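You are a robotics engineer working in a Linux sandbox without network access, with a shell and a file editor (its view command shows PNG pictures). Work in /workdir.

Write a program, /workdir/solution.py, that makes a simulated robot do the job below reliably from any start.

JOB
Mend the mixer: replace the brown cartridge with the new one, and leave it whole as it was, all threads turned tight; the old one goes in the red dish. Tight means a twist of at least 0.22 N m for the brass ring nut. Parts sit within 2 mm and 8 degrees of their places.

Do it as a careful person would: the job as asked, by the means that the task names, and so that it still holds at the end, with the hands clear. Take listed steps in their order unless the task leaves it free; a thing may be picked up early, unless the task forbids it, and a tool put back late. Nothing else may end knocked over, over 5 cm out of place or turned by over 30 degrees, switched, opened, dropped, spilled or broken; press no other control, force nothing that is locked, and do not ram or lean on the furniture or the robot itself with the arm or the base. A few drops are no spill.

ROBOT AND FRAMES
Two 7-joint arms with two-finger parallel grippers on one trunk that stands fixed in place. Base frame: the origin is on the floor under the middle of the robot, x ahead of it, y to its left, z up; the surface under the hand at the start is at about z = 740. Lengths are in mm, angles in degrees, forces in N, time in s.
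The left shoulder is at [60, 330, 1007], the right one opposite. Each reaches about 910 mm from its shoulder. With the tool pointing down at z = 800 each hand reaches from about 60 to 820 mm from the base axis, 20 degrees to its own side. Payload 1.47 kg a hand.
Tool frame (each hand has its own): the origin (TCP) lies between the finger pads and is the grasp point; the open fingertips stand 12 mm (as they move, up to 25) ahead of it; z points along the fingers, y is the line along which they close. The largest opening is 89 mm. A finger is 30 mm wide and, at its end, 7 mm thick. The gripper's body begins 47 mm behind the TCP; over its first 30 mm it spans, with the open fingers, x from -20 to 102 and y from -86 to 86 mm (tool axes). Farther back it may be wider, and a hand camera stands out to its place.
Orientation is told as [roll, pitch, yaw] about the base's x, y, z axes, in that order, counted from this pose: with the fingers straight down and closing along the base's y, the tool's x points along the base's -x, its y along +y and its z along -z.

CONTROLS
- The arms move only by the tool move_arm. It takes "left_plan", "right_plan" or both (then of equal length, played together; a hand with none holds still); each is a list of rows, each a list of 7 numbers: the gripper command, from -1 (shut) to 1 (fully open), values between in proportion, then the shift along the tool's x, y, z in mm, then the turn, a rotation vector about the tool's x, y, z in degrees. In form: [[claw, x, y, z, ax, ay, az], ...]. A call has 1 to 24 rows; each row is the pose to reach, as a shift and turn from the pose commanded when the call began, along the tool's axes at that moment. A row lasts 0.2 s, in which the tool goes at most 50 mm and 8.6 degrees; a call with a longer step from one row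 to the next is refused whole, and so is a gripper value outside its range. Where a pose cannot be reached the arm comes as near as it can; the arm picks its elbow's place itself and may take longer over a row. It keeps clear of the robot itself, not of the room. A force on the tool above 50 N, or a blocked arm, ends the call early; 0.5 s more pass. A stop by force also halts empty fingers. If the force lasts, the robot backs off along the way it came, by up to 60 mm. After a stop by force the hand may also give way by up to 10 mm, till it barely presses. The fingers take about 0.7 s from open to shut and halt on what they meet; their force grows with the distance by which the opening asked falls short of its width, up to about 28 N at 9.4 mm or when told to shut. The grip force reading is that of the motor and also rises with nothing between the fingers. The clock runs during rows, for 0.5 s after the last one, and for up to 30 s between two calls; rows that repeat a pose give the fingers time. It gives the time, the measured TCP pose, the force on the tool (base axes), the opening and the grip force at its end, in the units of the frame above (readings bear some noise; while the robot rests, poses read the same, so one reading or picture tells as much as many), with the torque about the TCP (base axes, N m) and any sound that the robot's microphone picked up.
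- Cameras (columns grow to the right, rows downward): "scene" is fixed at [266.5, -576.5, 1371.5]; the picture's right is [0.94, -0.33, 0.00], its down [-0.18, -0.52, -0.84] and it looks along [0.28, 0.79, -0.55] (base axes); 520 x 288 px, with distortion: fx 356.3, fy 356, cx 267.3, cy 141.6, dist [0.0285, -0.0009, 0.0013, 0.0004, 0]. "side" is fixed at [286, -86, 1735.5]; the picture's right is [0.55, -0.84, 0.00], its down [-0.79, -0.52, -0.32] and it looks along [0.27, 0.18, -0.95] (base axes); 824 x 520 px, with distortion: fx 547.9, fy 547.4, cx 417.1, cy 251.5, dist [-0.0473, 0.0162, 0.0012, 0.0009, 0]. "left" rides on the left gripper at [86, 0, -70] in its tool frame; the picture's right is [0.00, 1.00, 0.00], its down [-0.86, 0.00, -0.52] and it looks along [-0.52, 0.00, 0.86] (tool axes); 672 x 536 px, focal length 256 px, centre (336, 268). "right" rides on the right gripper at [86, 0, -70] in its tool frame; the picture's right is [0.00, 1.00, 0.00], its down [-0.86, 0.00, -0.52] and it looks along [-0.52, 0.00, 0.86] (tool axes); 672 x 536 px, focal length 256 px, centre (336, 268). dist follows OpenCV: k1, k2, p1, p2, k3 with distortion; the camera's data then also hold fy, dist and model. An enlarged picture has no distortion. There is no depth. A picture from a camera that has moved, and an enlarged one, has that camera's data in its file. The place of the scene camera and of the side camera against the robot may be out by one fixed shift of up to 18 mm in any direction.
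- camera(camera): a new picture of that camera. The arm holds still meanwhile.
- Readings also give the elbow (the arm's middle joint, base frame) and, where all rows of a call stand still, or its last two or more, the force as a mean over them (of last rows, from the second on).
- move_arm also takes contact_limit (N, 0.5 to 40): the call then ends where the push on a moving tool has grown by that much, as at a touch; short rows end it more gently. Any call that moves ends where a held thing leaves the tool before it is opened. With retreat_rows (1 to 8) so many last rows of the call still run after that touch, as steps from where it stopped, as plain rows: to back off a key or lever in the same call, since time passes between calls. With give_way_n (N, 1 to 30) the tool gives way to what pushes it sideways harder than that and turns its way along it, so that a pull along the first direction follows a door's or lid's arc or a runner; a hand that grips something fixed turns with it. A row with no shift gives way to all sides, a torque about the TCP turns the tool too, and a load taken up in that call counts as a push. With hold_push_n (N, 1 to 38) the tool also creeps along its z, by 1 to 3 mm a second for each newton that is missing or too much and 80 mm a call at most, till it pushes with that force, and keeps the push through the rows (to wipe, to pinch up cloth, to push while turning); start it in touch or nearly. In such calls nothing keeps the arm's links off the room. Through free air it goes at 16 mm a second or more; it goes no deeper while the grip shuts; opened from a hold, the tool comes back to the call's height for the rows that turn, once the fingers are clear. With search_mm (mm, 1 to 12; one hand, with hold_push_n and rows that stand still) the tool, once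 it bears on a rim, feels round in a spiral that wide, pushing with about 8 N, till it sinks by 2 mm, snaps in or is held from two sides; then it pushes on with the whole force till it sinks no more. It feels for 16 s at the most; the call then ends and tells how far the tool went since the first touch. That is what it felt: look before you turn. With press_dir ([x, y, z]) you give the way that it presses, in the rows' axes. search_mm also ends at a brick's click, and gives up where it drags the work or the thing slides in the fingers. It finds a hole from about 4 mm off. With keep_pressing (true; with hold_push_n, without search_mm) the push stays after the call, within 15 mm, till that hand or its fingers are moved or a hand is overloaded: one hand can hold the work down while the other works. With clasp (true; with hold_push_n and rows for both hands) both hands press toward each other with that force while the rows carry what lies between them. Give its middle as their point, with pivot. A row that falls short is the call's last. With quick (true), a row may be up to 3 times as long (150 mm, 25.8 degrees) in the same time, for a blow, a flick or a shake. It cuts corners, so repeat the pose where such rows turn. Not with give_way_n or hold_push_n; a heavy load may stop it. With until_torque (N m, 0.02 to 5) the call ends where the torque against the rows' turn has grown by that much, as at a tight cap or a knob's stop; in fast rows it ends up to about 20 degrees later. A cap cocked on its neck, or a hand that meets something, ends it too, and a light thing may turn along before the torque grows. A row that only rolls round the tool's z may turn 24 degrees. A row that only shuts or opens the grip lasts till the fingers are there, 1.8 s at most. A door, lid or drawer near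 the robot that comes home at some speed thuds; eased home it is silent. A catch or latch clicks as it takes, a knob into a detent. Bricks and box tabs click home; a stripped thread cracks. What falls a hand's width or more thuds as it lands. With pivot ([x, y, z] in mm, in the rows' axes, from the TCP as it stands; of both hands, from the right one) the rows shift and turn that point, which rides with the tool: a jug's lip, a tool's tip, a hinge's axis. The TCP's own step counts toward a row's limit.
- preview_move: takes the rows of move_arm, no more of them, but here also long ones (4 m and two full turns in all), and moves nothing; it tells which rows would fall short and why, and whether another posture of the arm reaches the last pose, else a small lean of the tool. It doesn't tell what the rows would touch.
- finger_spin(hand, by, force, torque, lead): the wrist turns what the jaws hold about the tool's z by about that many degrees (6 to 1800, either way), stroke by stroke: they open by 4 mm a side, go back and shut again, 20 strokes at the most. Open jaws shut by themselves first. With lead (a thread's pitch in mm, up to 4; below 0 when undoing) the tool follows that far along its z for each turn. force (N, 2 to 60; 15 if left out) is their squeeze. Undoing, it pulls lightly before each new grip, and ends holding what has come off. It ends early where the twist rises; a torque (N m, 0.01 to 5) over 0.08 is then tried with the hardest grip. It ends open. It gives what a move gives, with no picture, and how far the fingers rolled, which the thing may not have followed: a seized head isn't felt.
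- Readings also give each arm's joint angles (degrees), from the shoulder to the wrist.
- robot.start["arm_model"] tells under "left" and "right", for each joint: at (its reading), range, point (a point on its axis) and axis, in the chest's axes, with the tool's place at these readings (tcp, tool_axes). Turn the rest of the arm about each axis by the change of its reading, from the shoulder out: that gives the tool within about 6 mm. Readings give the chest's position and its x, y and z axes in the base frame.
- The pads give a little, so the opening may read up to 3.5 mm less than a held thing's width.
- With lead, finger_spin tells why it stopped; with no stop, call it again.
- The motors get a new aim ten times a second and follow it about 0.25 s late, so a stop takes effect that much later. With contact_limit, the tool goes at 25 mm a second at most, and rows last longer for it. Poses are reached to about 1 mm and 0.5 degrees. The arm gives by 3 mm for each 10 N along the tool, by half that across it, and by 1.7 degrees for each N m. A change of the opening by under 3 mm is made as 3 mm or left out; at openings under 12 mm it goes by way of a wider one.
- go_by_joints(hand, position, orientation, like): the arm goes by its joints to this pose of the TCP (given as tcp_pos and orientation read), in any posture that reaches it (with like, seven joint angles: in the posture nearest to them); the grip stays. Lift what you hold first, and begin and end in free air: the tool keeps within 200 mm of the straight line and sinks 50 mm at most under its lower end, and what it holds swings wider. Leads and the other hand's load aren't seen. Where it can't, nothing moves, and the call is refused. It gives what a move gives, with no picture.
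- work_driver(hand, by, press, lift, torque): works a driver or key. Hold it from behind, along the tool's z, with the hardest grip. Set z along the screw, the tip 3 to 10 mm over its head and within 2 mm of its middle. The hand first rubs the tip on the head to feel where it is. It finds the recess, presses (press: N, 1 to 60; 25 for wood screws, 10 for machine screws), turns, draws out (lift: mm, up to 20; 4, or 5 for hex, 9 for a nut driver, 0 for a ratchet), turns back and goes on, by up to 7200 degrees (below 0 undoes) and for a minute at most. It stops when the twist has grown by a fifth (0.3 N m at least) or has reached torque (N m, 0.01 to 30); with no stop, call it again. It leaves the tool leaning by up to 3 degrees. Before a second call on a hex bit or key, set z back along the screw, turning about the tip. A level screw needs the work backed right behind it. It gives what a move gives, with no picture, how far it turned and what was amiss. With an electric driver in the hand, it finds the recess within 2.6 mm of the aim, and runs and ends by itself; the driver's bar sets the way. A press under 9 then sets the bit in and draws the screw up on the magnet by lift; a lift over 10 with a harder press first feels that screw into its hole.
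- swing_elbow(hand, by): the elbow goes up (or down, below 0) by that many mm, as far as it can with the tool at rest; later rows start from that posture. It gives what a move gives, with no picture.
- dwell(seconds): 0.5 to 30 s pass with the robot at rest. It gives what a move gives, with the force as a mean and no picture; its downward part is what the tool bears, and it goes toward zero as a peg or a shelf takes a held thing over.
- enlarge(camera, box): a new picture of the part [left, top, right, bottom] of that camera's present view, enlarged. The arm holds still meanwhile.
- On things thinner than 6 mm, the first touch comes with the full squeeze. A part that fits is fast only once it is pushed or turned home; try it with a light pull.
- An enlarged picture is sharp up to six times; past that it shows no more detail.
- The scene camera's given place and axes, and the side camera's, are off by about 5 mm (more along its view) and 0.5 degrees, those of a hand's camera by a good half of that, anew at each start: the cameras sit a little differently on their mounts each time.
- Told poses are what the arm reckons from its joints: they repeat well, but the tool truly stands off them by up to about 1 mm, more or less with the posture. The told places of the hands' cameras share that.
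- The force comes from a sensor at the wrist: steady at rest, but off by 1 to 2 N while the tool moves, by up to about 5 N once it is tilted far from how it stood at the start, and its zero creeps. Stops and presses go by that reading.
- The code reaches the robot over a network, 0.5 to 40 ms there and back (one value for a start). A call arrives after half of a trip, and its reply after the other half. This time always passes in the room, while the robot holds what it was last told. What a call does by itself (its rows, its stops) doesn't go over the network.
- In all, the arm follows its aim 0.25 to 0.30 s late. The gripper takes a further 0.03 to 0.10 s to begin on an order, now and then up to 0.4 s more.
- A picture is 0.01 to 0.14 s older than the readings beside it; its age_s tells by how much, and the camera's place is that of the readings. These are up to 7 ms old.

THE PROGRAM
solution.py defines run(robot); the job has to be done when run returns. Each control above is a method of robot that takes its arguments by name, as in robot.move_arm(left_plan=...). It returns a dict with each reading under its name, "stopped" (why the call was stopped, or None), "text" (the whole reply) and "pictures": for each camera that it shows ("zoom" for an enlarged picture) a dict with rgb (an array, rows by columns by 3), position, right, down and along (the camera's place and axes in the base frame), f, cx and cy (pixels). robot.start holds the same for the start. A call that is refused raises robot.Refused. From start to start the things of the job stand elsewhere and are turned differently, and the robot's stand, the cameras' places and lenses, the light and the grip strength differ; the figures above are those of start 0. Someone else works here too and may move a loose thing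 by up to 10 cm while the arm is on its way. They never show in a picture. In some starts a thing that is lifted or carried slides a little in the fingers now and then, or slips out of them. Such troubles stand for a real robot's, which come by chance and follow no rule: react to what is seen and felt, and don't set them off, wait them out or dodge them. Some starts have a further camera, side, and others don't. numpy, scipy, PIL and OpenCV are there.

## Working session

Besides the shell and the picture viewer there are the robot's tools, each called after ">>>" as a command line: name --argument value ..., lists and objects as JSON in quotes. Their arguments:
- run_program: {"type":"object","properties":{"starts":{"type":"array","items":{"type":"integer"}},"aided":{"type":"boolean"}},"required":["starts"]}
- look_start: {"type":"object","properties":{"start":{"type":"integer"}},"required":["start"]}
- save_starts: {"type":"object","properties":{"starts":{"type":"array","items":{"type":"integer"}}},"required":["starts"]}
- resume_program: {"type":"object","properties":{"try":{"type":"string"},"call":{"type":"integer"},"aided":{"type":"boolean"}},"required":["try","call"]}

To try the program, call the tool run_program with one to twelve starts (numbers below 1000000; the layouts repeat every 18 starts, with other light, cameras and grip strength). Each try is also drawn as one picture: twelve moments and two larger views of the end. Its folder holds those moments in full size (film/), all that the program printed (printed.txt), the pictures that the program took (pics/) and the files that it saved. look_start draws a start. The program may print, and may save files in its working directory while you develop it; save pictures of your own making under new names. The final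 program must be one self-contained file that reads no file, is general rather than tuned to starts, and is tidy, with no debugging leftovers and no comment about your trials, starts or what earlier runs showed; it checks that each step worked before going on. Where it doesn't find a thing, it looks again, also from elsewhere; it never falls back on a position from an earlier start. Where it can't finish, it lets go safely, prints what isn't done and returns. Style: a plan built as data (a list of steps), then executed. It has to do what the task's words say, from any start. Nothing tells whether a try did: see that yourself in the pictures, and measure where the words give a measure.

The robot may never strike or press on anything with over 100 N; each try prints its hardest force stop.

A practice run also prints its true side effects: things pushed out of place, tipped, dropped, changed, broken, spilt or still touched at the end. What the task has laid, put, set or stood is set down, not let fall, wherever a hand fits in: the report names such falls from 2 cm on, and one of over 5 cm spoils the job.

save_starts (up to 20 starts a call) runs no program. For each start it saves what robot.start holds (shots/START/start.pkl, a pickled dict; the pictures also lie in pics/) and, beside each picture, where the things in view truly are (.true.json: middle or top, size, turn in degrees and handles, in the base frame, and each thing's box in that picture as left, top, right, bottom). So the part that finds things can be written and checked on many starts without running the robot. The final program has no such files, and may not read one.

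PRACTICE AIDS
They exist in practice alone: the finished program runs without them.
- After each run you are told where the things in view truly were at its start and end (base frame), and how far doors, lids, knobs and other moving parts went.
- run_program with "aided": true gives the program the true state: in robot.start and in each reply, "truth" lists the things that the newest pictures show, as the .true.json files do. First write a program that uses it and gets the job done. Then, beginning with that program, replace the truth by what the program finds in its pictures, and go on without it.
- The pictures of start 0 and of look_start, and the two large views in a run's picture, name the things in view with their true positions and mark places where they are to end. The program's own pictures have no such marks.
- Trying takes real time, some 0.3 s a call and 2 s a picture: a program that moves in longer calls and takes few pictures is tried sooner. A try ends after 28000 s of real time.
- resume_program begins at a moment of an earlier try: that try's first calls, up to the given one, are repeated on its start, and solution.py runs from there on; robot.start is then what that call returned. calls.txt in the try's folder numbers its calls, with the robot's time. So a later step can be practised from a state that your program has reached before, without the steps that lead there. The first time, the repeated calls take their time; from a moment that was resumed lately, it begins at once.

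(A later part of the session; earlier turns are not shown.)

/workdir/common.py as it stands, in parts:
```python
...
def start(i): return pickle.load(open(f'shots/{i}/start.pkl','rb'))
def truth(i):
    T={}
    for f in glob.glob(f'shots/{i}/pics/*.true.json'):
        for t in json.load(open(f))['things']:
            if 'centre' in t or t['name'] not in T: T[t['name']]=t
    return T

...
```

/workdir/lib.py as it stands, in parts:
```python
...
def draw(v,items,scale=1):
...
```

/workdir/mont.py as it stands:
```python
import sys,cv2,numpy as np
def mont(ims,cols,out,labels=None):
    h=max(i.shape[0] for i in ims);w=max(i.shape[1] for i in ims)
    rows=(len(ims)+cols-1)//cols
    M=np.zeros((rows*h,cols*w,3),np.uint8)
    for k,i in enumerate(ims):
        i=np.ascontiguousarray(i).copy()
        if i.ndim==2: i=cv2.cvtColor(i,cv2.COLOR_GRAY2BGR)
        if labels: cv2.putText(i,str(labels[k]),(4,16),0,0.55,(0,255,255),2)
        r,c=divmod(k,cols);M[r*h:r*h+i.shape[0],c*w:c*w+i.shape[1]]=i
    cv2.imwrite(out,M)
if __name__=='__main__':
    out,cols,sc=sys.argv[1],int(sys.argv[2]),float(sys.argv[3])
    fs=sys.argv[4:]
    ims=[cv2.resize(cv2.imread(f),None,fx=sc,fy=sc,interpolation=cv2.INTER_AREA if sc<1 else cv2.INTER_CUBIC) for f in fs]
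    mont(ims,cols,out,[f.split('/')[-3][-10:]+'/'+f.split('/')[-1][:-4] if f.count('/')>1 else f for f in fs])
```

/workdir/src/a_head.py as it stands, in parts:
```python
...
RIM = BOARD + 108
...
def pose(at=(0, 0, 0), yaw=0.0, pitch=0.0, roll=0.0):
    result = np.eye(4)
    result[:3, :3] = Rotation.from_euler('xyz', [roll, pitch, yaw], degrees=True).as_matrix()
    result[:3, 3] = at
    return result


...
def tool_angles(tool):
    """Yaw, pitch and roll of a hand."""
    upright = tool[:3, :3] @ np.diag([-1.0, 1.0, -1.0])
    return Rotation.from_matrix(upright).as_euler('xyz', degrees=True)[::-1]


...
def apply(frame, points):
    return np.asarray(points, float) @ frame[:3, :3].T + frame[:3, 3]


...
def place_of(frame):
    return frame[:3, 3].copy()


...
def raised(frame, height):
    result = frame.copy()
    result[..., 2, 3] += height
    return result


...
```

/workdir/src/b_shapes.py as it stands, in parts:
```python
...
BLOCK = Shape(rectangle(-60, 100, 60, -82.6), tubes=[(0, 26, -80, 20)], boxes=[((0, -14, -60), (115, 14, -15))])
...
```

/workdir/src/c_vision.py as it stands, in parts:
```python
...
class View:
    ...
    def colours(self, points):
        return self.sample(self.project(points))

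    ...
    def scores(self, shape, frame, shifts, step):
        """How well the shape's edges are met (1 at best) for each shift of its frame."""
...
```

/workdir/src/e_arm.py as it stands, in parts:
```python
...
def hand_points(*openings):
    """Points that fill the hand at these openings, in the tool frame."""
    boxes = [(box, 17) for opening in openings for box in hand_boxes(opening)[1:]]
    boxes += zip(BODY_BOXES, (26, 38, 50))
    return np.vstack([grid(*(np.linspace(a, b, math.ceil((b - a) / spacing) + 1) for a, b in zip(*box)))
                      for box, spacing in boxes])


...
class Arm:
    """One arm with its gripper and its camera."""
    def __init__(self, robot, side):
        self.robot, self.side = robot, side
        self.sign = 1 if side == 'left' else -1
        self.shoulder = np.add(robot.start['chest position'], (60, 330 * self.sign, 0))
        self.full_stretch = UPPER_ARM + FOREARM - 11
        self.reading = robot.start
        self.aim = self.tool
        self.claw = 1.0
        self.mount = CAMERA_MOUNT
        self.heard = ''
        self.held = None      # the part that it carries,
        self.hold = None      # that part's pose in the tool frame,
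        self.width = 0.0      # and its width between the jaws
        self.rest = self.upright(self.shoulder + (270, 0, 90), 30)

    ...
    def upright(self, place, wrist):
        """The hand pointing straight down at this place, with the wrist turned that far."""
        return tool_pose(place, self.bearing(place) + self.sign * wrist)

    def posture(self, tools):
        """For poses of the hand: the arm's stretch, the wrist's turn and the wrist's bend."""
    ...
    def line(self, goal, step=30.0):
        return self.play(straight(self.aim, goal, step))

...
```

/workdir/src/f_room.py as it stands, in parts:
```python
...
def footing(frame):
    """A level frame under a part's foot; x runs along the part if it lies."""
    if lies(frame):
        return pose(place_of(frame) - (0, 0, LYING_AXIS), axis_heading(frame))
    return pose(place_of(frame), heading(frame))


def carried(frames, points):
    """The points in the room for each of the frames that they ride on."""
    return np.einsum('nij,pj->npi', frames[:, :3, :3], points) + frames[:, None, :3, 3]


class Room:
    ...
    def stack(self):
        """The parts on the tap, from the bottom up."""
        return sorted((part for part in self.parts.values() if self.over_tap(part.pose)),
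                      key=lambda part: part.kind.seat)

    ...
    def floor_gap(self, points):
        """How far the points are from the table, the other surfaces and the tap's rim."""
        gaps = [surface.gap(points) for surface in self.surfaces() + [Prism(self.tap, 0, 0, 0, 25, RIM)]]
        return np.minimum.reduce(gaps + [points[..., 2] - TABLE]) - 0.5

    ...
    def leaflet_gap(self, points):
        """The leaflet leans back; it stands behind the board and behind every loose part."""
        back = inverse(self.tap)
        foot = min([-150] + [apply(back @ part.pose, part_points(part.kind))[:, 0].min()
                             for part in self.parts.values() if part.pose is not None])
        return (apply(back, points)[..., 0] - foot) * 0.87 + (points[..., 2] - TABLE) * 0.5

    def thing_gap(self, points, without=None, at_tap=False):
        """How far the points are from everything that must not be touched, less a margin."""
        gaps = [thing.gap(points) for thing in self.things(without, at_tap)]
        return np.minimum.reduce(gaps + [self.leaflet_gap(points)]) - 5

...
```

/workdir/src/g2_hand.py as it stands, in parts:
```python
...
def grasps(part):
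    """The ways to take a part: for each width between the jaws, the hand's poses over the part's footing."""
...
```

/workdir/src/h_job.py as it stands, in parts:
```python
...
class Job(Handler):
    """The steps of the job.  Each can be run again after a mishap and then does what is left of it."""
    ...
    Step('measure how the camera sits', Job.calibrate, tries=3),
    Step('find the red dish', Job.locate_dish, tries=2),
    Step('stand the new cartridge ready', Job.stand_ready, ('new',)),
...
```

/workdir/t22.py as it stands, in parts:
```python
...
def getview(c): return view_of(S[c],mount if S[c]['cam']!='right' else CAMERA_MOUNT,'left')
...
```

View /workdir/runs/014_start22/film.png

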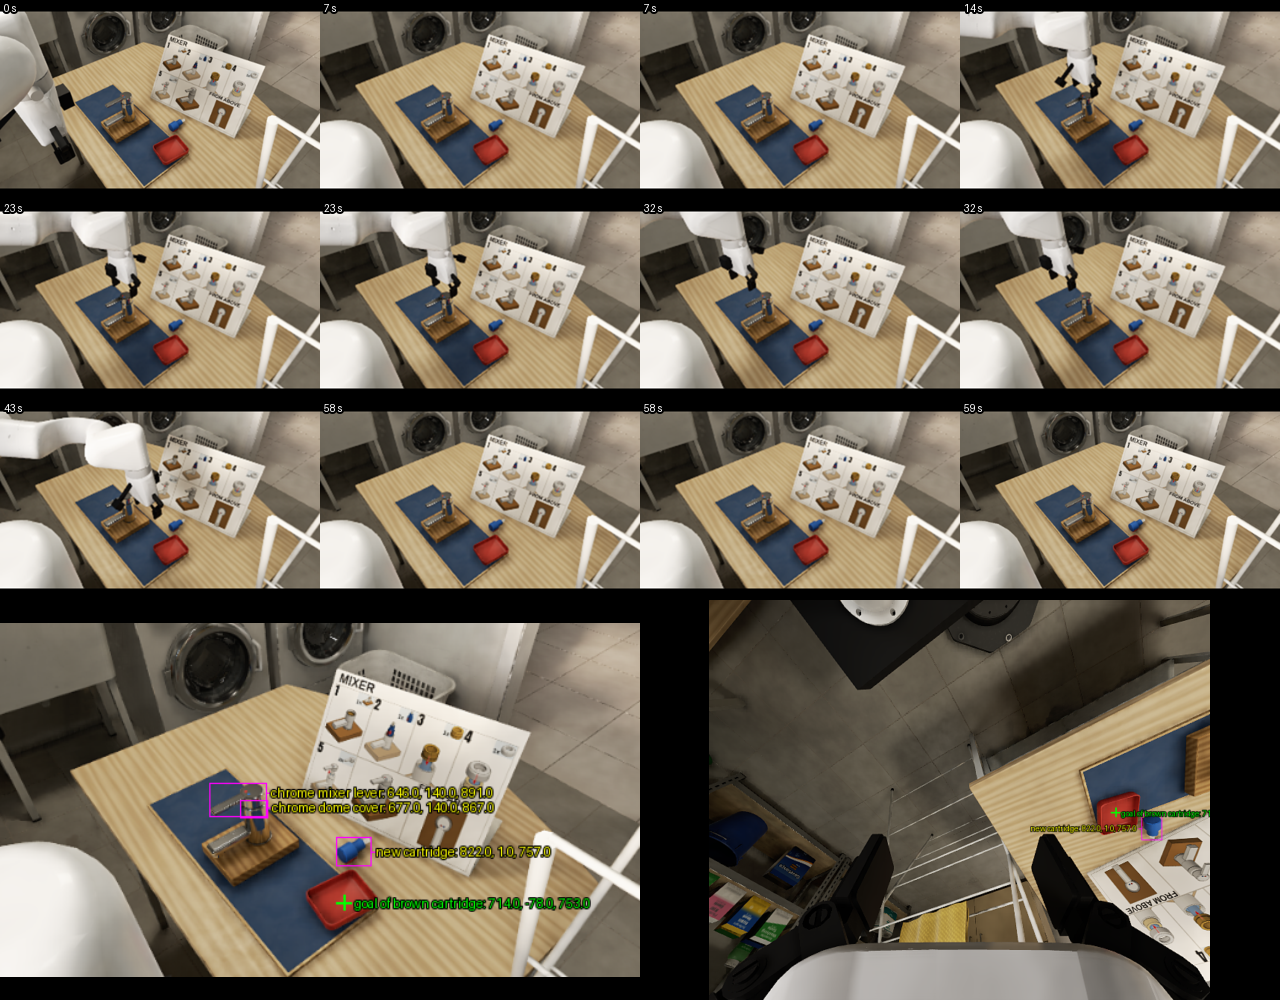

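```bash
cd /workdir && cat lib.py t18.py; cat > t24.py <<'E'
exec(open("lib.py").read())
class R: start=common.start(4)
J=Job(R); room=J.room
room.board=pose((654.6,136.1,749),180); room.tap=pose((677.2,139.8,RIM),179.8); room.dish=pose((711.7,-80.1,749),171.7)
for key in ('lever','dome','nut','old'): room.parts[key].pose=raised(room.tap,room.parts[key].kind.seat)
p=room.parts['new']; p.pose=pose((783.5,1.8,757.3),-1.3,90)
for arm in J.arms:
  for w,ways in grasps(p).items():
    tools=footing(p.pose)@ways
    st,wr,b=arm.posture(tools); st2=arm.posture(raised(tools,50))[0]
    pts=carried(tools,hand_points(w,w+9))
    tg=room.thing_gap(pts,p).min(-1); fg=room.floor_gap(pts).min(-1); lg=room.leaflet_gap(pts).min(-1)-5
    for i,t in enumerate(tools):
        if st[i]<680 and b[i]>25: print(arm.side,w,np.round(place_of(t)),np.round(tool_angles(t)),'st %.0f %.0f wr %.0f b %.0f | thing %.0f leaf %.0f floor %.1f'%(st[i],st2[i],wr[i],b[i],tg[i],lg[i],fg[i]))
E
python t24.py | head -n 90
```

```text
import glob as _g
for _f in sorted(_g.glob('/workdir/src/[a-h]*_*.py')): exec(compile(open(_f).read(),_f,'exec'))
import pickle,json,sys
from mont import mont
import common
np.set_printoptions(precision=2,suppress=True,linewidth=200)
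CAL=pickle.load(open('/workdir/cal010.pkl','rb'))
def view_of(s,mount,side='left'):
    p=common.load_pic(s['file']);l=s['last'];o=l[side+'_orientation']
    return View(p,tool_pose(l[side+'_tcp_pos'],o[2],o[1],o[0]),mount,l[side+'_width'])
_M={}
def mount010(st):
    if st not in _M:
        import t_cal
        S=[s for s in common.shots(f'010_start{st}') if s['tag']=='cal']
        c=np.array(common.truth(st)['chrome dome cover']['centre']);D=[t_cal.dots(common.load_pic(s['file']),c)[0] for s in S]
        V=[view_of(s,CAMERA_MOUNT) for s in S]
        def res(x):
            r=[]
            for v,d in zip(V,D):
                v.mount=moved(CAMERA_MOUNT,x[:3],x[3:6]);r+=list((v.project(x[6:].reshape(2,3))-np.array(d)).ravel()/v.focal*130)
            return np.r_[np.array(r)/0.2,x[:3]/2.5,x[3:6]/.3,(x[8]-904.2)/.05,(x[11]-904.2)/.05]
        x=least_squares(res,np.r_[np.zeros(6),c[0]-10,c[1]+6,904,c[0]-10,c[1]-6,904]).x
        _M[st]=moved(CAMERA_MOUNT,x[:3],x[3:6])
    return _M[st]
try: _M.update(pickle.load(open('/workdir/mounts.pkl','rb')))
except Exception: pass
def draw(v,items,scale=1):
    im=np.ascontiguousarray(v.rgb[:,:,::-1].astype(np.uint8))
    if scale!=1: im=cv2.resize(im,None,fx=scale,fy=scale,interpolation=cv2.INTER_CUBIC if scale>1 else cv2.INTER_AREA)
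    for shape,frame in items:
        if frame is None: continue
        P,n=v.edge_points(shape,frame,max(.7,4/scale/v.scale(place_of(frame))));sh=v.shows(P)
        for (x,y),k in zip((v.project(P)+.5)*scale-.5,sh):
            if abs(x)<5000 and abs(y)<5000: cv2.circle(im,(int(x*16),int(y*16)),14,(0,255,0) if k else (255,0,255),-1,cv2.LINE_AA,4)
    return im
NAMES={'chrome mixer lever':('LEVER',13),'chrome dome cover':('DOME',10),'brass ring nut':('NUT',11.5),'brown cartridge':('CARTRIDGE',38),'new cartridge':('CARTRIDGE',38)}
def truth_frame(t):
    n=t['name'];yaw=t['yaw']-90;c=np.array(t['centre'],float)
    if 'lever' in n: c=c-level(yaw,31.2)
    c[2]=t['foot_top_z'][0]
    return pose(c,yaw)
KINDS={'chrome mixer lever':LEVER_KIND,'chrome dome cover':DOME_KIND,'brass ring nut':NUT_KIND,'brown cartridge':CARTRIDGE_KIND,'new cartridge':CARTRIDGE_KIND}
exec(open('mock.py').read().split("exec(open('devlog.py')")[0])
for st in map(int,sys.argv[1:]):
    M=Mock(st);j=Job(M);R=j.room;R.tap,R.board,R.dish=M.tap,M.board,M.dish
    for p in R.parts.values(): p.pose=M.P[p.name]
    part=R.parts['new'];print(st,place_of(part.pose),len(j.turning_places(part)))
    for arm in j.arms:
      for wd,W in grasps(part).items():
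        tools=footing(part.pose)@W;s,w,b=arm.posture(tools);s2=arm.posture(raised(tools,50))[0]
        pts=carried(tools,hand_points(wd,wd+22));tg=R.thing_gap(pts,part).min(-1);fg=R.floor_gap(pts).min(-1);lg=R.leaflet_gap(pts).min(-1)
        for k in range(len(W)):
            if s[k]<660: print('  ',arm.side,wd,tool_angles(tools[k]).round(),'s %.0f %.0f w %.0f b %.0f thing %.0f floor %.1f leaf %.0f'%(s[k],s2[k],w[k],b[k],tg[k],fg[k],lg[k]))
left 35.0 [787.   2. 772.] [ -1. -42.  -0.] st 594 589 wr 59 b 25 | thing -5 leaf 44 floor -3.5
left 35.0 [787.   2. 772.] [179.  42.  -0.] st 594 589 wr 239 b 25 | thing -5 leaf 44 floor 1.4
left 35.0 [788.   2. 772.] [ -1. -39.   0.] st 601 596 wr 52 b 29 | thing -6 leaf 43 floor -0.5
left 35.0 [788.   2. 772.] [179.  39.   0.] st 601 596 wr 232 b 29 | thing -6 leaf 43 floor 1.4
left 35.0 [789.   2. 772.] [ -1. -36.   0.] st 608 604 wr 45 b 34 | thing -5 leaf 42 floor -0.5
left 35.0 [789.   2. 772.] [179.  36.   0.] st 608 604 wr 225 b 34 | thing -5 leaf 42 floor 1.4
left 35.0 [790.   2. 772.] [ -1. -33.   0.] st 615 612 wr 40 b 39 | thing -6 leaf 41 floor -0.5
left 35.0 [790.   2. 772.] [179.  33.   0.] st 615 612 wr 220 b 39 | thing -6 leaf 41 floor 1.4
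left 35.0 [791.   2. 772.] [ -1. -30.  -0.] st 624 621 wr 36 b 44 | thing -5 leaf 40 floor -0.5
left 35.0 [791.   2. 772.] [179.  30.   0.] st 624 621 wr 216 b 44 | thing -5 leaf 40 floor 1.4
left 35.0 [792.   2. 772.] [ -1. -27.   0.] st 632 631 wr 33 b 50 | thing -5 leaf 39 floor -0.5
left 35.0 [792.   2. 772.] [179.  27.   0.] st 632 631 wr 213 b 50 | thing -4 leaf 39 floor 1.5
left 35.0 [793.   2. 772.] [ -1. -24.   0.] st 642 641 wr 30 b 58 | thing -3 leaf 38 floor -0.5
left 35.0 [793.   2. 772.] [179.  24.   0.] st 642 641 wr 210 b 58 | thing -3 leaf 38 floor 1.5
left 35.0 [794.   2. 772.] [ -1. -21.   0.] st 652 652 wr 27 b 69 | thing -2 leaf 37 floor 1.5
left 35.0 [794.   2. 772.] [179.  21.   0.] st 652 652 wr 207 b 69 | thing -2 leaf 37 floor 1.5
left 35.0 [795.   2. 771.] [ -1. -18.   0.] st 663 663 wr 26 b 72 | thing -1 leaf 37 floor 1.5
left 35.0 [793.   2. 778.] [ -1. -18.   0.] st 660 661 wr 26 b 72 | thing 5 leaf 42 floor 8.5
left 35.0 [795.   2. 771.] [179.  18.   0.] st 663 663 wr 206 b 72 | thing -1 leaf 31 floor 1.5
left 35.0 [793.   2. 778.] [179.  18.   0.] st 660 661 wr 206 b 72 | thing 5 leaf 36 floor 8.5
left 35.0 [796.   2. 771.] [ -1. -15.  -0.] st 674 674 wr 25 b 75 | thing -0 leaf 36 floor 1.6
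left 35.0 [794.   2. 778.] [ -1. -15.  -0.] st 672 673 wr 25 b 76 | thing 6 leaf 41 floor 8.6
left 35.0 [796.   2. 771.] [179.  15.   0.] st 674 674 wr 205 b 75 | thing -0 leaf 24 floor 1.6
left 35.0 [794.   2. 778.] [179.  15.   0.] st 672 673 wr 205 b 76 | thing 6 leaf 29 floor 8.6
right 35.0 [787.   2. 772.] [ -1. -42.  -0.] st 598 593 wr 62 b 28 | thing -5 leaf 44 floor -3.5
right 35.0 [787.   2. 772.] [179.  42.  -0.] st 598 593 wr 242 b 28 | thing -5 leaf 44 floor 1.4
right 35.0 [788.   2. 772.] [ -1. -39.   0.] st 605 600 wr 55 b 32 | thing -6 leaf 43 floor -0.5
right 35.0 [788.   2. 772.] [179.  39.   0.] st 605 600 wr 235 b 32 | thing -6 leaf 43 floor 1.4
right 35.0 [789.   2. 772.] [ -1. -36.   0.] st 611 608 wr 49 b 36 | thing -5 leaf 42 floor -0.5
right 35.0 [789.   2. 772.] [179.  36.   0.] st 611 608 wr 229 b 36 | thing -5 leaf 42 floor 1.4
right 35.0 [790.   2. 772.] [ -1. -33.   0.] st 619 616 wr 44 b 41 | thing -6 leaf 41 floor -0.5
right 35.0 [790.   2. 772.] [179.  33.   0.] st 619 616 wr 224 b 41 | thing -6 leaf 41 floor 1.4
right 35.0 [791.   2. 772.] [ -1. -30.  -0.] st 627 625 wr 40 b 46 | thing -5 leaf 40 floor -0.5
right 35.0 [791.   2. 772.] [179.  30.   0.] st 627 625 wr 220 b 46 | thing -5 leaf 40 floor 1.4
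right 35.0 [792.   2. 772.] [ -1. -27.   0.] st 636 634 wr 36 b 52 | thing -5 leaf 39 floor -0.5
right 35.0 [792.   2. 772.] [179.  27.   0.] st 636 634 wr 216 b 52 | thing -4 leaf 39 floor 1.5
right 35.0 [793.   2. 772.] [ -1. -24.   0.] st 645 644 wr 33 b 60 | thing -3 leaf 38 floor -0.5
right 35.0 [793.   2. 772.] [179.  24.   0.] st 645 644 wr 213 b 60 | thing -3 leaf 38 floor 1.5
right 35.0 [794.   2. 772.] [ -1. -21.   0.] st 655 655 wr 30 b 69 | thing -2 leaf 37 floor 1.5
right 35.0 [794.   2. 772.] [179.  21.   0.] st 655 655 wr 210 b 69 | thing -2 leaf 37 floor 1.5
right 35.0 [795.   2. 771.] [ -1. -18.   0.] st 665 666 wr 29 b 72 | thing -1 leaf 37 floor 1.5
right 35.0 [793.   2. 778.] [ -1. -18.   0.] st 663 664 wr 29 b 73 | thing 5 leaf 42 floor 8.5
right 35.0 [795.   2. 771.] [179.  18.   0.] st 665 666 wr 209 b 72 | thing -1 leaf 31 floor 1.5
right 35.0 [793.   2. 778.] [179.  18.   0.] st 663 664 wr 209 b 73 | thing 5 leaf 36 floor 8.5
right 35.0 [796.   2. 771.] [ -1. -15.  -0.] st 676 677 wr 28 b 75 | thing -0 leaf 36 floor 1.6
right 35.0 [794.   2. 778.] [ -1. -15.  -0.] st 674 676 wr 28 b 76 | thing 6 leaf 41 floor 8.6
right 35.0 [796.   2. 771.] [179.  15.   0.] st 676 677 wr 208 b 75 | thing -0 leaf 24 floor 1.6
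right 35.0 [794.   2. 778.] [179.  15.   0.] st 674 676 wr 208 b 76 | thing 6 leaf 29 floor 8.6
```

```bash
cd /workdir && n=$(grep -n "carry_out(snap the lever" runs/014_start19/trace.txt | cut -d: -f1); tail -n +$n runs/014_start19/trace.txt | cut -c1-200 | head -n 75
```

```text
 311  550.4 carry_out(snap the lever on)
 311  550.4   locate(lever)
 311  550.4   inspect_tap()
 312  552.1     travel(left, T[677.3, 41.6, 940.0, -0.1, 0.0, 0.0], 89.00) -> None at T[677.0, 42.1, 939.6, 0.0, 0.1, -0.3] w 88.8 F [0.0, 0.0, 0.3] tw -0.02 snap
 313  552.1     find_flat(BLOCK, P[677.3, 41.6, 857.0, 179.7, 0.0], 12, 6) -> (0.86, P[676.7, 41.6, 857.0, 179.8, 0.0])
 314  552.1     find_on_tap(dome, P[676.7, 41.6, 857.0, 179.8, 0.0]) -> (0.82, P[677.2, 41.6, 857.1, 179.8, 0.0])
 314  552.1   = inspect_tap -> 
 314  552.1   locate(lever)
 314  552.1   choose(lever, list1) -> Move(7 left hold T[-0.0, -0.0, 28.2, 180.0, 0.0, -0.0] -> P[677.2, 41.6, 879.0, -179.4, 0.0])
 314  552.1   pick(lever, Move(7 left hold T[-0.0, -0.0, 28.2, 180.0, 0.0, -0.0] -> P[677.2, 41.6, 879.0, -179.4, 0.0]))
 315  555.9     travel(left, T[735.2, 218.2, 813.1, 30.0, 0.0, 0.0], 66.80) -> None at T[734.5, 218.4, 812.4, 30.3, 0.1, 0.0] w 66.8 F [0.1, -0.1, 0.2] tw -0.01 snap
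 316  555.9     find_part(lever, P[735.2, 218.2, 749.4, -150.0, 0.0]) -> (0.79, P[734.9, 217.9, 749.4, -149.9, 0.1])
 316  555.9     settle(left, T[734.9, 217.9, 813.1, 30.1, 0.0, 0.0], 1.20) -> None at T[734.5, 218.4, 812.4, 30.3, 0.1, 0.0] w 66.8 F [0.1, -0.1, 0.2] tw -0.01 snap
 317  558.5     touch(left, T[734.9, 217.9, 777.6, 30.1, 0.0, 0.0], 5, 5) -> False at T[734.0, 218.3, 777.1, 30.3, 0.1, 0.0] w 66.8 F [0.0, -0.1, 0.4] tw -0.01 snap
 318  558.5     find_part(lever, P[734.9, 217.9, 749.4, -149.9, 0.1]) -> (0.82, P[734.9, 217.9, 749.3, -150.0, 0.1])
 320  560.4     settle(left, T[734.9, 217.9, 777.6, 30.0, 0.0, 0.0]) -> None at T[734.3, 218.3, 777.5, 29.8, 0.1, 0.0] w 66.8 F [0.1, -0.2, 0.3] tw -0.01 snap
 321  562.0     grip(left, 0) -> None at T[734.6, 218.1, 778.8, 30.2, 0.0, 0.0] w 44.8 F [0.2, -0.2, 2.6] tw -0.01 snap
 321  562.0     lift(left, lever, 35.00)
 322  564.4       touch(left, T[734.9, 217.9, 812.6, 30.0, 0.0, 0.0], 16, 4) -> False at T[734.4, 218.5, 812.7, 30.2, 0.0, -0.1] w 44.8 F [0.1, 0.2, -0.8] tw -0.02 snap
 323  564.4       find_in_hand(P[734.7, 218.3, 783.2, -150.0, 0.1]) -> (0.80, P[735.1, 218.7, 783.2, -149.9, 0.7])
 323  564.4       look_in_hand(left) -> True hold T[0.3, -0.2, 29.5, -179.9, 0.7, -0.1]
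 323  564.4     = lift -> True
 323  564.4   = pick -> True
 323  564.4   insert(left)
 323  564.4   !! insert: Trouble('the lever has slid too far in the fingers')
 323  564.4   put(left)
 323  564.4     parking(lever) -> list300
 324  567.3     travel(left, T[685.0, 193.1, 813.6, 15.1, 0.7, -0.1]) -> None at T[684.7, 193.1, 813.9, 15.3, 0.5, 0.0] w 44.8 F [0.2, -0.1, -0.7] tw -0.01 snap
 325  567.3     find_in_hand(P[685.1, 193.1, 784.4, -164.8, 0.2]) -> (0.77, P[685.2, 193.1, 784.4, -164.8, 0.3])
 325  567.3     look_in_hand(left) -> True hold T[0.4, -0.2, 29.5, -179.9, 0.8, -0.1]
 325  567.3     parking(lever) -> list300
 327  572.9     touch(left, T[685.0, 193.1, 767.6, 15.1, 0.8, -0.1], 3, 2.50) -> True at T[684.7, 193.3, 778.8, 15.2, 0.4, 0.0] w 44.8 F [0.2, -0.2, 0.2] tw -0.01 snap
 327  572.9     lower(left, T[685.0, 193.1, 778.6, 15.1, 0.8, -0.1], 4) -> 0.24 at T[684.7, 193.3, 778.8, 15.2, 0.4, 0.0] w 44.8 F [0.2, -0.2, 0.2] tw -0.01 snap
 327  572.9     release(left, P[685.3, 193.0, 749.1, -165.0, 0.0])
 328  574.2       grip(left, 66.80) -> None at T[684.8, 193.3, 778.8, 15.2, 0.4, 0.0] w 67.2 F [-0.2, 0.0, 0.2] tw -0.01 snap
 330  575.2     find_part(lever, P[685.3, 193.0, 749.1, -165.0, 0.0]) -> (0.80, P[684.9, 193.2, 749.3, -164.8, 0.0])
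 330  575.2   = put -> True
 330  575.2   locate(lever)
 330  575.2   inspect_tap()
 331  579.0     travel(left, T[677.2, 41.6, 940.0, -0.1, 0.0, 0.0], 89.00) -> None at T[677.7, 41.5, 939.8, -0.2, 0.5, -0.1] w 88.8 F [-0.2, 0.0, 0.5] tw -0.01 snap
 332  579.0     find_flat(BLOCK, P[677.2, 41.6, 857.0, 179.8, 0.0], 12, 6) -> (0.85, P[676.8, 41.6, 857.0, 179.7, 0.0])
 333  579.0     find_on_tap(dome, P[676.8, 41.6, 857.0, 179.7, 0.0]) -> (0.82, P[677.1, 41.2, 857.1, 179.7, 0.0])
 333  579.0   = inspect_tap -> 
 333  579.0   locate(lever)
 333  579.0   choose(lever, list1) -> Move(11 left hold T[-0.0, -0.0, 28.2, 180.0, 0.0, -0.0] -> P[677.1, 41.2, 879.0, 179.2, 0.0])
 333  579.0   pick(lever, Move(11 left hold T[-0.0, -0.0, 28.2, 180.0, 0.0, -0.0] -> P[677.1, 41.2, 879.0, 179.2, 0.0]))
 334  582.7     travel(left, T[684.9, 193.2, 813.1, 15.2, 0.0, 0.0], 66.80) -> None at T[684.9, 193.5, 813.0, 15.2, 0.1, 0.2] w 66.8 F [-0.1, -0.2, 0.2] tw -0.01 snap
 335  582.7     find_part(lever, P[684.9, 193.2, 749.3, -164.8, 0.0]) -> (0.79, P[684.7, 193.3, 749.4, -164.7, 0.0])
 335  582.7     settle(left, T[684.7, 193.3, 813.1, 15.3, 0.0, 0.0], 1.20) -> None at T[684.9, 193.5, 813.0, 15.2, 0.1, 0.2] w 66.8 F [-0.1, -0.2, 0.2] tw -0.01 snap
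 336  585.3     touch(left, T[684.7, 193.3, 777.6, 15.3, 0.0, 0.0], 5, 5) -> False at T[684.9, 192.9, 777.7, 15.2, 0.1, 0.1] w 66.8 F [-0.1, -0.1, 0.4] tw -0.01 snap
 337  585.3     find_part(lever, P[684.7, 193.3, 749.4, -164.7, 0.0]) -> (0.86, P[684.6, 193.2, 749.5, -164.8, 0.1])
 337  585.3     settle(left, T[684.6, 193.2, 777.7, 15.2, 0.0, 0.0]) -> None at T[684.9, 192.9, 777.7, 15.2, 0.1, 0.1] w 66.8 F [-0.1, -0.1, 0.4] tw -0.01 snap
 338  587.7     grip(left, 0) -> None at T[685.0, 193.1, 778.0, 15.2, 0.0, 0.2] w 44.8 F [0.0, -0.1, 0.3] tw -0.02 snap
 338  587.7     lift(left, lever, 35.00)
 339  590.1       touch(left, T[684.7, 193.3, 812.6, 15.3, 0.0, 0.0], 16, 4) -> False at T[684.7, 193.1, 812.9, 15.2, 0.0, 0.1] w 44.8 F [0.1, 0.0, -0.9] tw -0.01 snap
 340  590.1       find_in_hand(P[684.3, 193.1, 784.4, -164.8, 0.1]) -> (0.75, P[685.3, 193.1, 784.0, -165.1, 0.9])
 340  590.1       look_in_hand(left) -> True hold T[0.1, -0.1, 28.9, -179.7, 0.9, 0.2]
 340  590.1     = lift -> True
 340  590.1   = pick -> True
 340  590.1   insert(left)
 340  590.1   !! insert: Trouble('the lever has slid too far in the fingers')
 340  590.1   put(left)
 340  590.1     parking(lever) -> list300
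 341  593.5     travel(left, T[685.0, 218.1, 813.0, 30.3, 0.9, 0.2]) -> None at T[684.8, 217.6, 813.2, 30.3, 1.0, 0.2] w 44.8 F [-0.1, -0.2, -0.7] tw -0.03 snap
 342  593.5     find_in_hand(P[684.9, 217.5, 784.3, -150.0, 0.1]) -> (0.80, P[684.8, 217.5, 784.4, -150.0, 0.3])
 342  593.5     look_in_hand(left) -> True hold T[0.1, -0.1, 28.8, -179.7, 0.7, 0.0]
 342  593.5     parking(lever) -> list300
 344  599.0     touch(left, T[685.1, 218.1, 766.9, 30.3, 0.7, 0.0], 3, 2.50) -> True at T[685.1, 217.8, 778.5, 30.2, 0.9, 0.1] w 44.8 F [-0.1, 0.0, 0.4] tw -0.01 snap
 344  599.0     lower(left, T[685.1, 218.1, 777.9, 30.3, 0.7, 0.0], 4) -> 0.57 at T[685.1, 217.8, 778.5, 30.2, 0.9, 0.1] w 44.8 F [-0.1, 0.0, 0.4] tw -0.01 snap
 344  599.0     release(left, P[685.2, 218.0, 749.1, -150.0, 0.0])
 345  600.2       grip(left, 66.80) -> None at T[685.1, 217.8, 778.5, 30.2, 1.0, 0.2] w 67.2 F [-0.1, 0.1, 0.4] tw -0.02 snap
 347  601.1     find_part(lever, P[685.2, 218.0, 749.1, -150.0, 0.0]) -> (0.79, P[684.9, 217.7, 749.4, -149.9, 0.0])
 347  601.1   = put -> True
 347  601.1   locate(lever)
 347  601.1   inspect_tap()
```

```bash
cd /workdir && n=$(grep -n "carry_out(snap the lever" runs/014_start32/trace.txt | cut -d: -f1); tail -n +$n runs/014_start32/trace.txt | grep "find_flat\|HEARD\|!!\|look_in_hand\|STOP" | cut -c1-200 | head -n 75; grep -h "HEARD\|STOP" runs/014_start26/trace.txt
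```

```text
 303  536.4     find_flat(BLOCK, P[627.4, 89.7, 857.0, 179.8, 0.0], 12, 6) -> (0.84, P[627.0, 89.0, 857.0, 179.8, 0.0])
 313  549.1       look_in_hand(left) -> True hold T[0.4, 0.1, 28.5, -164.8, 0.5, 0.2]
 315  553.7     look_in_hand(left) -> True hold T[0.3, 0.1, 28.4, -164.8, 0.6, 0.4]
 316  553.7     find_flat(BLOCK, P[627.1, 89.5, 857.0, 179.8, 0.0], 12, 6) -> (0.37, P[636.4, 88.4, 857.0, 179.7, 0.0])
 316  553.7   !! insert: Trouble('the tap has been moved')
 318  558.5     look_in_hand(left) -> True hold T[0.7, 0.2, 28.9, -164.5, 1.3, 0.2]
 325  570.1     find_flat(BLOCK, P[627.1, 89.5, 857.0, 179.8, 0.0], 12, 6) -> (0.85, P[627.1, 89.0, 857.0, 179.7, 0.0])
 333  580.7       look_in_hand(left) -> True hold T[0.1, 0.1, 28.8, -163.5, 1.5, 0.4]
 335  585.4     look_in_hand(left) -> True hold T[-0.2, 0.0, 28.4, -163.9, 0.7, 0.5]
 336  585.4     find_flat(BLOCK, P[627.1, 89.3, 857.0, 179.7, 0.0], 12, 6) -> (0.42, P[637.2, 88.6, 857.0, 179.5, 0.0])
 336  585.4   !! insert: Trouble('the tap has been moved')
 338  590.3     look_in_hand(left) -> True hold T[0.1, 0.1, 28.8, -163.6, 1.4, 0.5]
 345  601.8     find_flat(BLOCK, P[627.1, 89.3, 857.0, 179.7, 0.0], 12, 6) -> (0.84, P[626.9, 89.6, 857.0, 179.8, 0.0])
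 353  612.4       look_in_hand(left) -> True hold T[0.5, 0.2, 28.9, -163.9, 1.4, 0.2]
 355  617.1     look_in_hand(left) -> True hold T[0.0, -0.0, 28.3, -164.1, 0.9, 0.8]
 356  617.1     find_flat(BLOCK, P[627.5, 89.8, 857.0, 179.8, 0.0], 12, 6) -> (0.39, P[632.4, 88.8, 857.0, 179.4, 0.0])
 356  617.1   !! insert: Trouble('the tap has been moved')
 358  622.5     look_in_hand(left) -> True hold T[0.5, 0.2, 28.9, -164.0, 1.5, 0.2]
 365  633.9     find_flat(BLOCK, P[627.5, 89.8, 857.0, 179.8, 0.0], 12, 6) -> (0.85, P[627.0, 89.3, 857.0, 179.7, 0.0])
 373  644.6       look_in_hand(left) -> True hold T[-0.0, 0.1, 29.0, -164.1, 1.5, 0.4]
 375  649.2     look_in_hand(left) -> True hold T[-0.3, -0.0, 28.6, -164.5, 0.6, 0.5]
 376  649.2     find_flat(BLOCK, P[627.0, 89.4, 857.0, 179.7, 0.0], 12, 6) -> (0.41, P[637.1, 88.6, 857.0, 179.6, 0.0])
 376  649.2   !! insert: Trouble('the tap has been moved')
 378  653.9     look_in_hand(left) -> True hold T[0.0, 0.1, 29.0, -164.1, 1.5, 0.4]
 385  664.9     find_flat(BLOCK, P[627.0, 89.4, 857.0, 179.7, 0.0], 12, 6) -> (0.85, P[627.1, 89.0, 857.0, 179.7, 0.0])
 393  675.3       look_in_hand(left) -> True hold T[0.6, 0.1, 28.9, -164.3, 1.4, -0.0]
 395  679.7     look_in_hand(left) -> True hold T[0.2, -0.0, 28.4, -164.5, 0.7, 0.2]
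 396  679.7     find_flat(BLOCK, P[627.2, 89.5, 857.0, 179.7, 0.0], 12, 6) -> (0.51, P[627.1, 88.5, 857.0, 179.7, 0.0])
 407  691.8     find_flat(BLOCK, P[627.2, 89.5, 857.0, 179.7, 0.0], 12, 6) -> (0.85, P[627.3, 88.8, 857.0, 179.7, 0.0])
 417  701.3   HEARD snap
 420  704.6     find_flat(BLOCK, P[627.7, 89.3, 857.0, 179.7, 0.0], 12, 6) -> (0.86, P[627.4, 89.2, 857.0, 179.7, 0.0])
 423  708.0   find_flat(DISH, P[576.6, -123.4, 749.0, 0.4, 0.0], 48, 90) -> (0.82, P[572.8, -121.1, 749.0, 0.3, 0.0])
  64  120.0     HEARD pop
  81  148.8       HEARD pop
 260  474.2   STOP stopped in row 22 (left hand): the torque grew by the amount asked; the commanded pose is now the measured one
 303  533.7   HEARD snap
 340  575.0   HEARD snap
```

```bash
cd /workdir && cat t22.py; cat > t25.py <<'E'
exec(open("lib.py").read())
import glob
run=sys.argv[1]
L=pickle.load(open(f'runs/{run}/log.pkl','rb'))
files=sorted(glob.glob(f'runs/{run}/pics/*.png'))
print(len(files),files[:6])
last=None;k=0
for i,(n,kw,r) in enumerate(L):
    if 'left_width' in r: last=r
    if n=='camera': print(i,last['left_width'],end=' | ')
E
python t25.py 014_start32
```

```text
# usage: t22.py run call[,call..] : redo the finder of those calls from the trace and draw it
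exec(open('lib.py').read())
import re
run=sys.argv[1];calls=list(map(int,sys.argv[2].split(',')))
T=open(f'runs/{run}/trace.txt').read().split('\n')
def parse(p):
    x,y,z,h,t=eval(p)
    return pose((x,y,z),h,90) if t>45 else pose((x,y,z),h)
mount=None
for l in T:
    m=re.search(r'fit_mount.*-> \(P(\[.*?\])',l)
    if m: x,y,z,h,t=eval(m[1]);mount=pose((x,y,z),pitch=-t)@pose(yaw=h)
S={s['i']:s for s in common.shots(run)}
def getview(c): return view_of(S[c],mount if S[c]['cam']!='right' else CAMERA_MOUNT,'left')
if __name__=='__main__':
  ims=[]
  for c in calls:
    v=getview(c);items=[]
    for l in T:
        if l[:4].strip()==str(c):
            m=re.search(r'find_part\((.*?), P(\[.*?\])\)',l)
            if m:
                part=next(p for p in Room().parts.values() if p.name==m[1]);sc,f=find_part(v,part,parse(m[2]));print(c,round(sc,2),place_of(f),f[:3,0],axis_heading(f));items.append((part.kind.shape,f))
    ims.append(draw(v,items))
  mont(ims,min(len(ims),2),'v/a.png',calls)
126 ['runs/014_start32/pics/000_left.png', 'runs/014_start32/pics/000_right.png', 'runs/014_start32/pics/000_scene.png', 'runs/014_start32/pics/000_side.png', 'runs/014_start32/pics/006_left.png', 'runs/014_start32/pics/008_zoom.png']
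4 88.8 | 18 88.8 | 20 88.8 | 54 88.8 | 69 88.8 | 84 88.8 | 140 88.5 | 150 23.5 | 157 88.8 | 160 88.8 | 176 23.5 | 187 88.8 | 190 88.8 | 207 38.0 | 216 88.5 | 265 88.8 | 268 88.8 | 280 48.8 | 287 88.8 | 300 88.8 | 303 88.8 | 316 44.5 | 325 88.8 | 336 44.8 | 345 88.8 | 356 44.8 | 365 88.8 | 376 44.5 | 385 88.8 | 396 44.5 | 407 88.8 | 420 88.8 | 423 88.8 | 
```

```bash
cd /workdir && cat > t26.py <<'E'
import sys
sys.argv=['','014_start32','0']
exec(open("t22.py").read().split("if __name__")[0])
ims=[]
for c in (303,316,150):
    v=getview(c)
    # rectify onto the tool plane x=15
    ys=np.arange(-110,110,0.4);zs=np.arange(35,-70,-0.4)
    P=np.stack(np.broadcast_arrays(15.,ys[None],zs[:,None]),-1)
    im=v.colours(apply(v.tool,P)).clip(0,255);im=np.ascontiguousarray((255*(im/255)**.6)[:,:,::-1].astype(np.uint8))
    for y in range(-100,101,20): cv2.line(im,(int((y+110)/.4),0),(int((y+110)/.4),300),(0,255,255),1);cv2.putText(im,str(y),(int((y+110)/.4)+2,10),0,.35,(0,0,255))
    for z in range(-60,31,20): cv2.line(im,(0,int((35-z)/.4)),(600,int((35-z)/.4)),(0,255,255),1);cv2.putText(im,str(z),(0,int((35-z)/.4)-2),0,.35,(0,0,255))
    ims.append(cv2.resize(im,None,fx=1.8,fy=1.8))
cv2.imwrite('v/a.png',np.vstack(ims))
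v=getview(316);tap=pose((627.1,89.5,857),179.8)
cv2.imwrite('v/b.png',draw(v,[(BLOCK,tap)],1.5));print(v.scores(BLOCK,tap,np.zeros((1,3)),1.5))
E
python t26.py
```

```text
[0.3]
```

View /workdir/v/a.png

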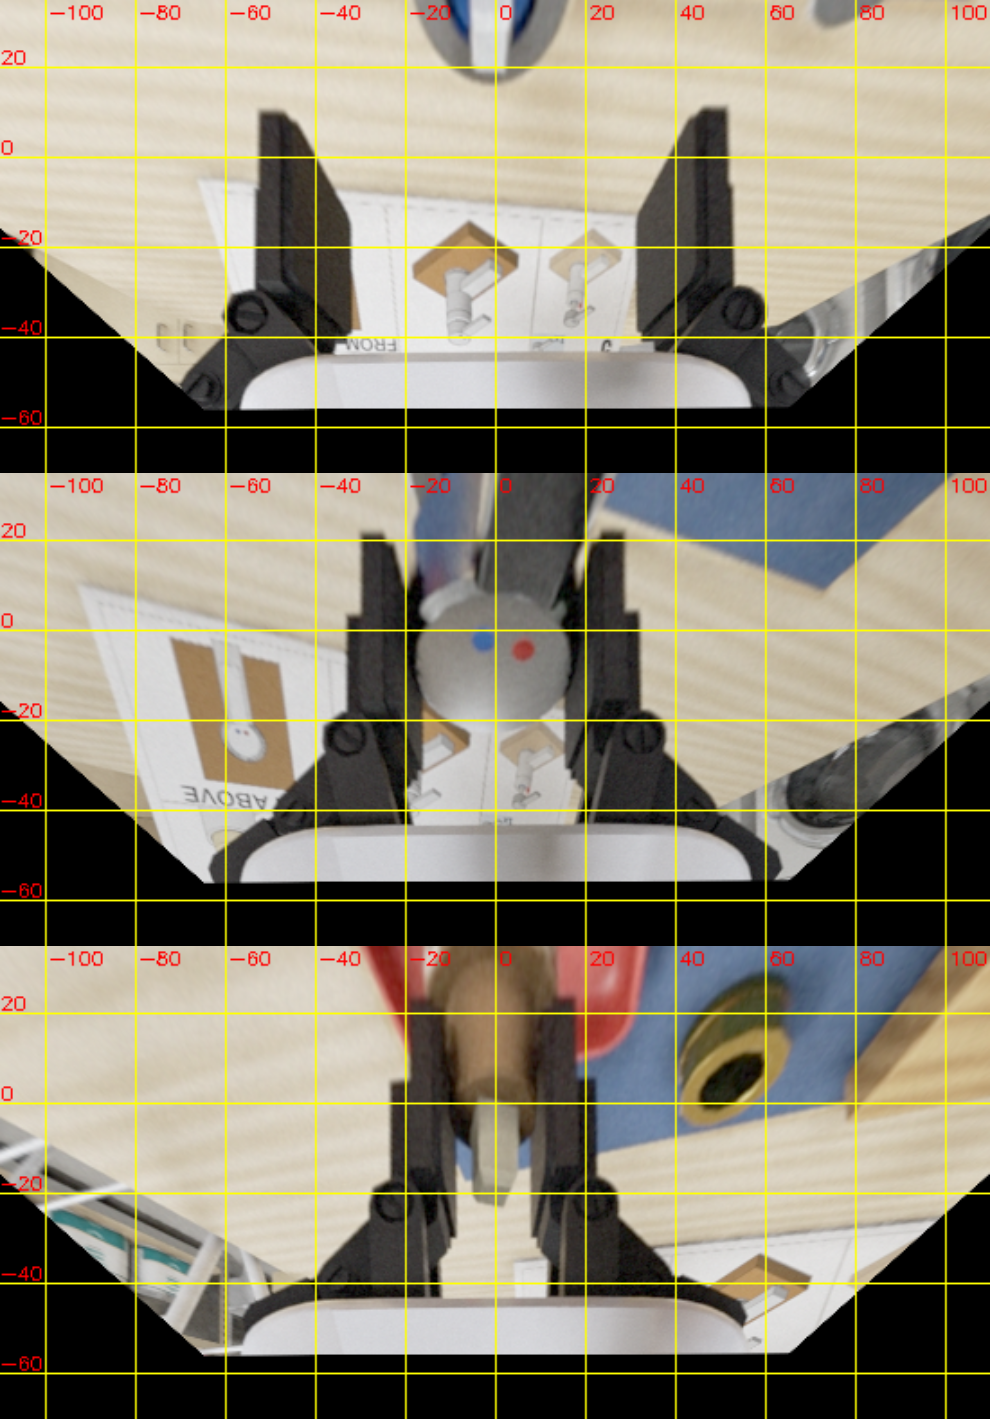

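View /workdir/v/b.png

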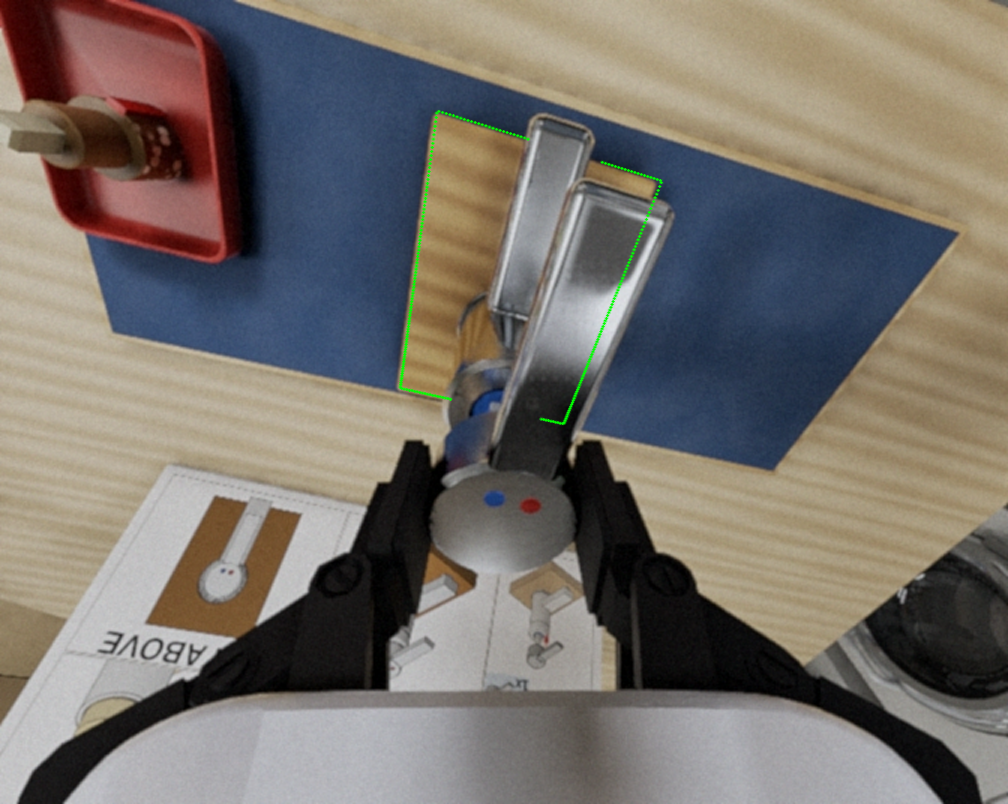

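```bash
cd /workdir && cat > t27.py <<'E'
exec(open("lib.py").read())
for st in range(18):
    class R: start=common.start(st)
    a=Arm(R,'left');T=common.truth(st);ax=T['chrome dome cover']['centre'];n=T['new cartridge'];d=T.get('red dish',{})
    print(st,ax[:2],[round(float(a.posture(a.upright((ax[0],ax[1],z),30))[0])) for z in (884,940,990)],'new',np.subtract(n['centre'][:2],ax[:2]),n['centre'][2],n['tilt'],'dish',np.subtract((d.get('centre') or d.get('top') or [0,0])[:2],ax[:2]),d.get('yaw'),R.start['chest position'])
E
python t27.py; grep -h "find_flat(BLOCK" runs/014_*/trace.txt | awk -F'-> \\(' '{print substr($2,1,4)}' | sort | uniq -c | head -n 20
```

```text
0 [577.0, 90.0] [509, 526, 545] new [ -23. -105.] 787.0 0 dish [ -52. -212.] -90.0 [0.1, 0.1, 1006.9]
1 [677.0, 40.0] [618, 632, 648] new [  69. -156.] 787.0 0 dish [ -52. -212.] -90.0 [-0.1, 0.1, 1007.0]
2 [577.0, 90.0] [509, 526, 545] new [  62. -164.] 787.0 0 dish [ -52. -212.] -90.0 [-0.1, 0.2, 1007.0]
3 [577.0, -10.0] [557, 572, 590] new [ 72. -98.] 787.0 0 dish [  55. -216.] 13.0 [-0.0, -0.0, 1007.0]
4 [677.0, 140.0] [583, 597, 614] new [ 145. -139.] 757.0 90 dish [  37. -218.] 81.0 [-0.0, -0.0, 1007.1]
5 [527.0, 40.0] [490, 507, 527] new [  41. -149.] 787.0 0 dish [ -52. -212.] -90.0 [0.1, 0.2, 1007.0]
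6 [677.0, 140.0] [583, 597, 614] new [  44. -181.] 787.0 0 dish [ -52. -212.] -90.0 [0.2, 0.1, 1006.9]
7 [527.0, 190.0] [430, 449, 471] new [ -22. -105.] 787.0 0 dish [ -52. -212.] -90.0 [0.1, 0.0, 1007.0]
8 [527.0, 190.0] [430, 449, 471] new [ 154. -207.] 757.0 90 dish [ -52. -212.] -90.0 [0.1, -0.1, 1007.0]
9 [627.0, 90.0] [554, 569, 587] new [  75. -151.] 787.0 0 dish [ -52. -212.] -90.0 [0.1, -0.1, 1006.9]
10 [627.0, 190.0] [523, 539, 558] new [  76. -161.] 787.0 0 dish [ -52. -212.] -90.0 [-0.2, 0.1, 1007.2]
11 [627.0, 40.0] [574, 589, 606] new [  61. -194.] 787.0 0 dish [ -52. -212.] -90.0 [0.1, -0.1, 1007.0]
12 [627.0, -10.0] [598, 612, 629] new [  63. -104.] 787.0 0 dish [ -52. -212.] -90.0 [0.0, 0.1, 1006.9]
13 [627.0, 90.0] [554, 569, 587] new [  69. -152.] 787.0 0 dish [ -52. -212.] -90.0 [-0.0, -0.0, 1007.0]
14 [627.0, 90.0] [554, 569, 587] new [ 128. -174.] 778.0 0 dish [ -52. -212.] -90.0 [-0.0, -0.0, 1007.1]
15 [677.0, 140.0] [583, 597, 614] new [ -32. -119.] 787.0 0 dish [  24. -212.] 103.0 [0.2, -0.1, 1006.9]
16 [577.0, 140.0] [491, 508, 528] new [  -7. -119.] 787.0 0 dish [ -52. -212.] -90.0 [0.0, -0.0, 1007.1]
17 [677.0, 140.0] [583, 597, 614] new [ 129. -101.] 758.0 90 dish [ -52. -212.] -90.0 [-0.1, 0.0, 1007.0]
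      1 0.37
      1 0.39
      1 0.41
      1 0.42
      1 0.46
      1 0.51
      1 0.77
      1 0.83
      3 0.84
     10 0.85
     12 0.86
      4 0.87
      4 0.88
      8 0.89
     12 0.90
      8 0.91
      2 0.92
```

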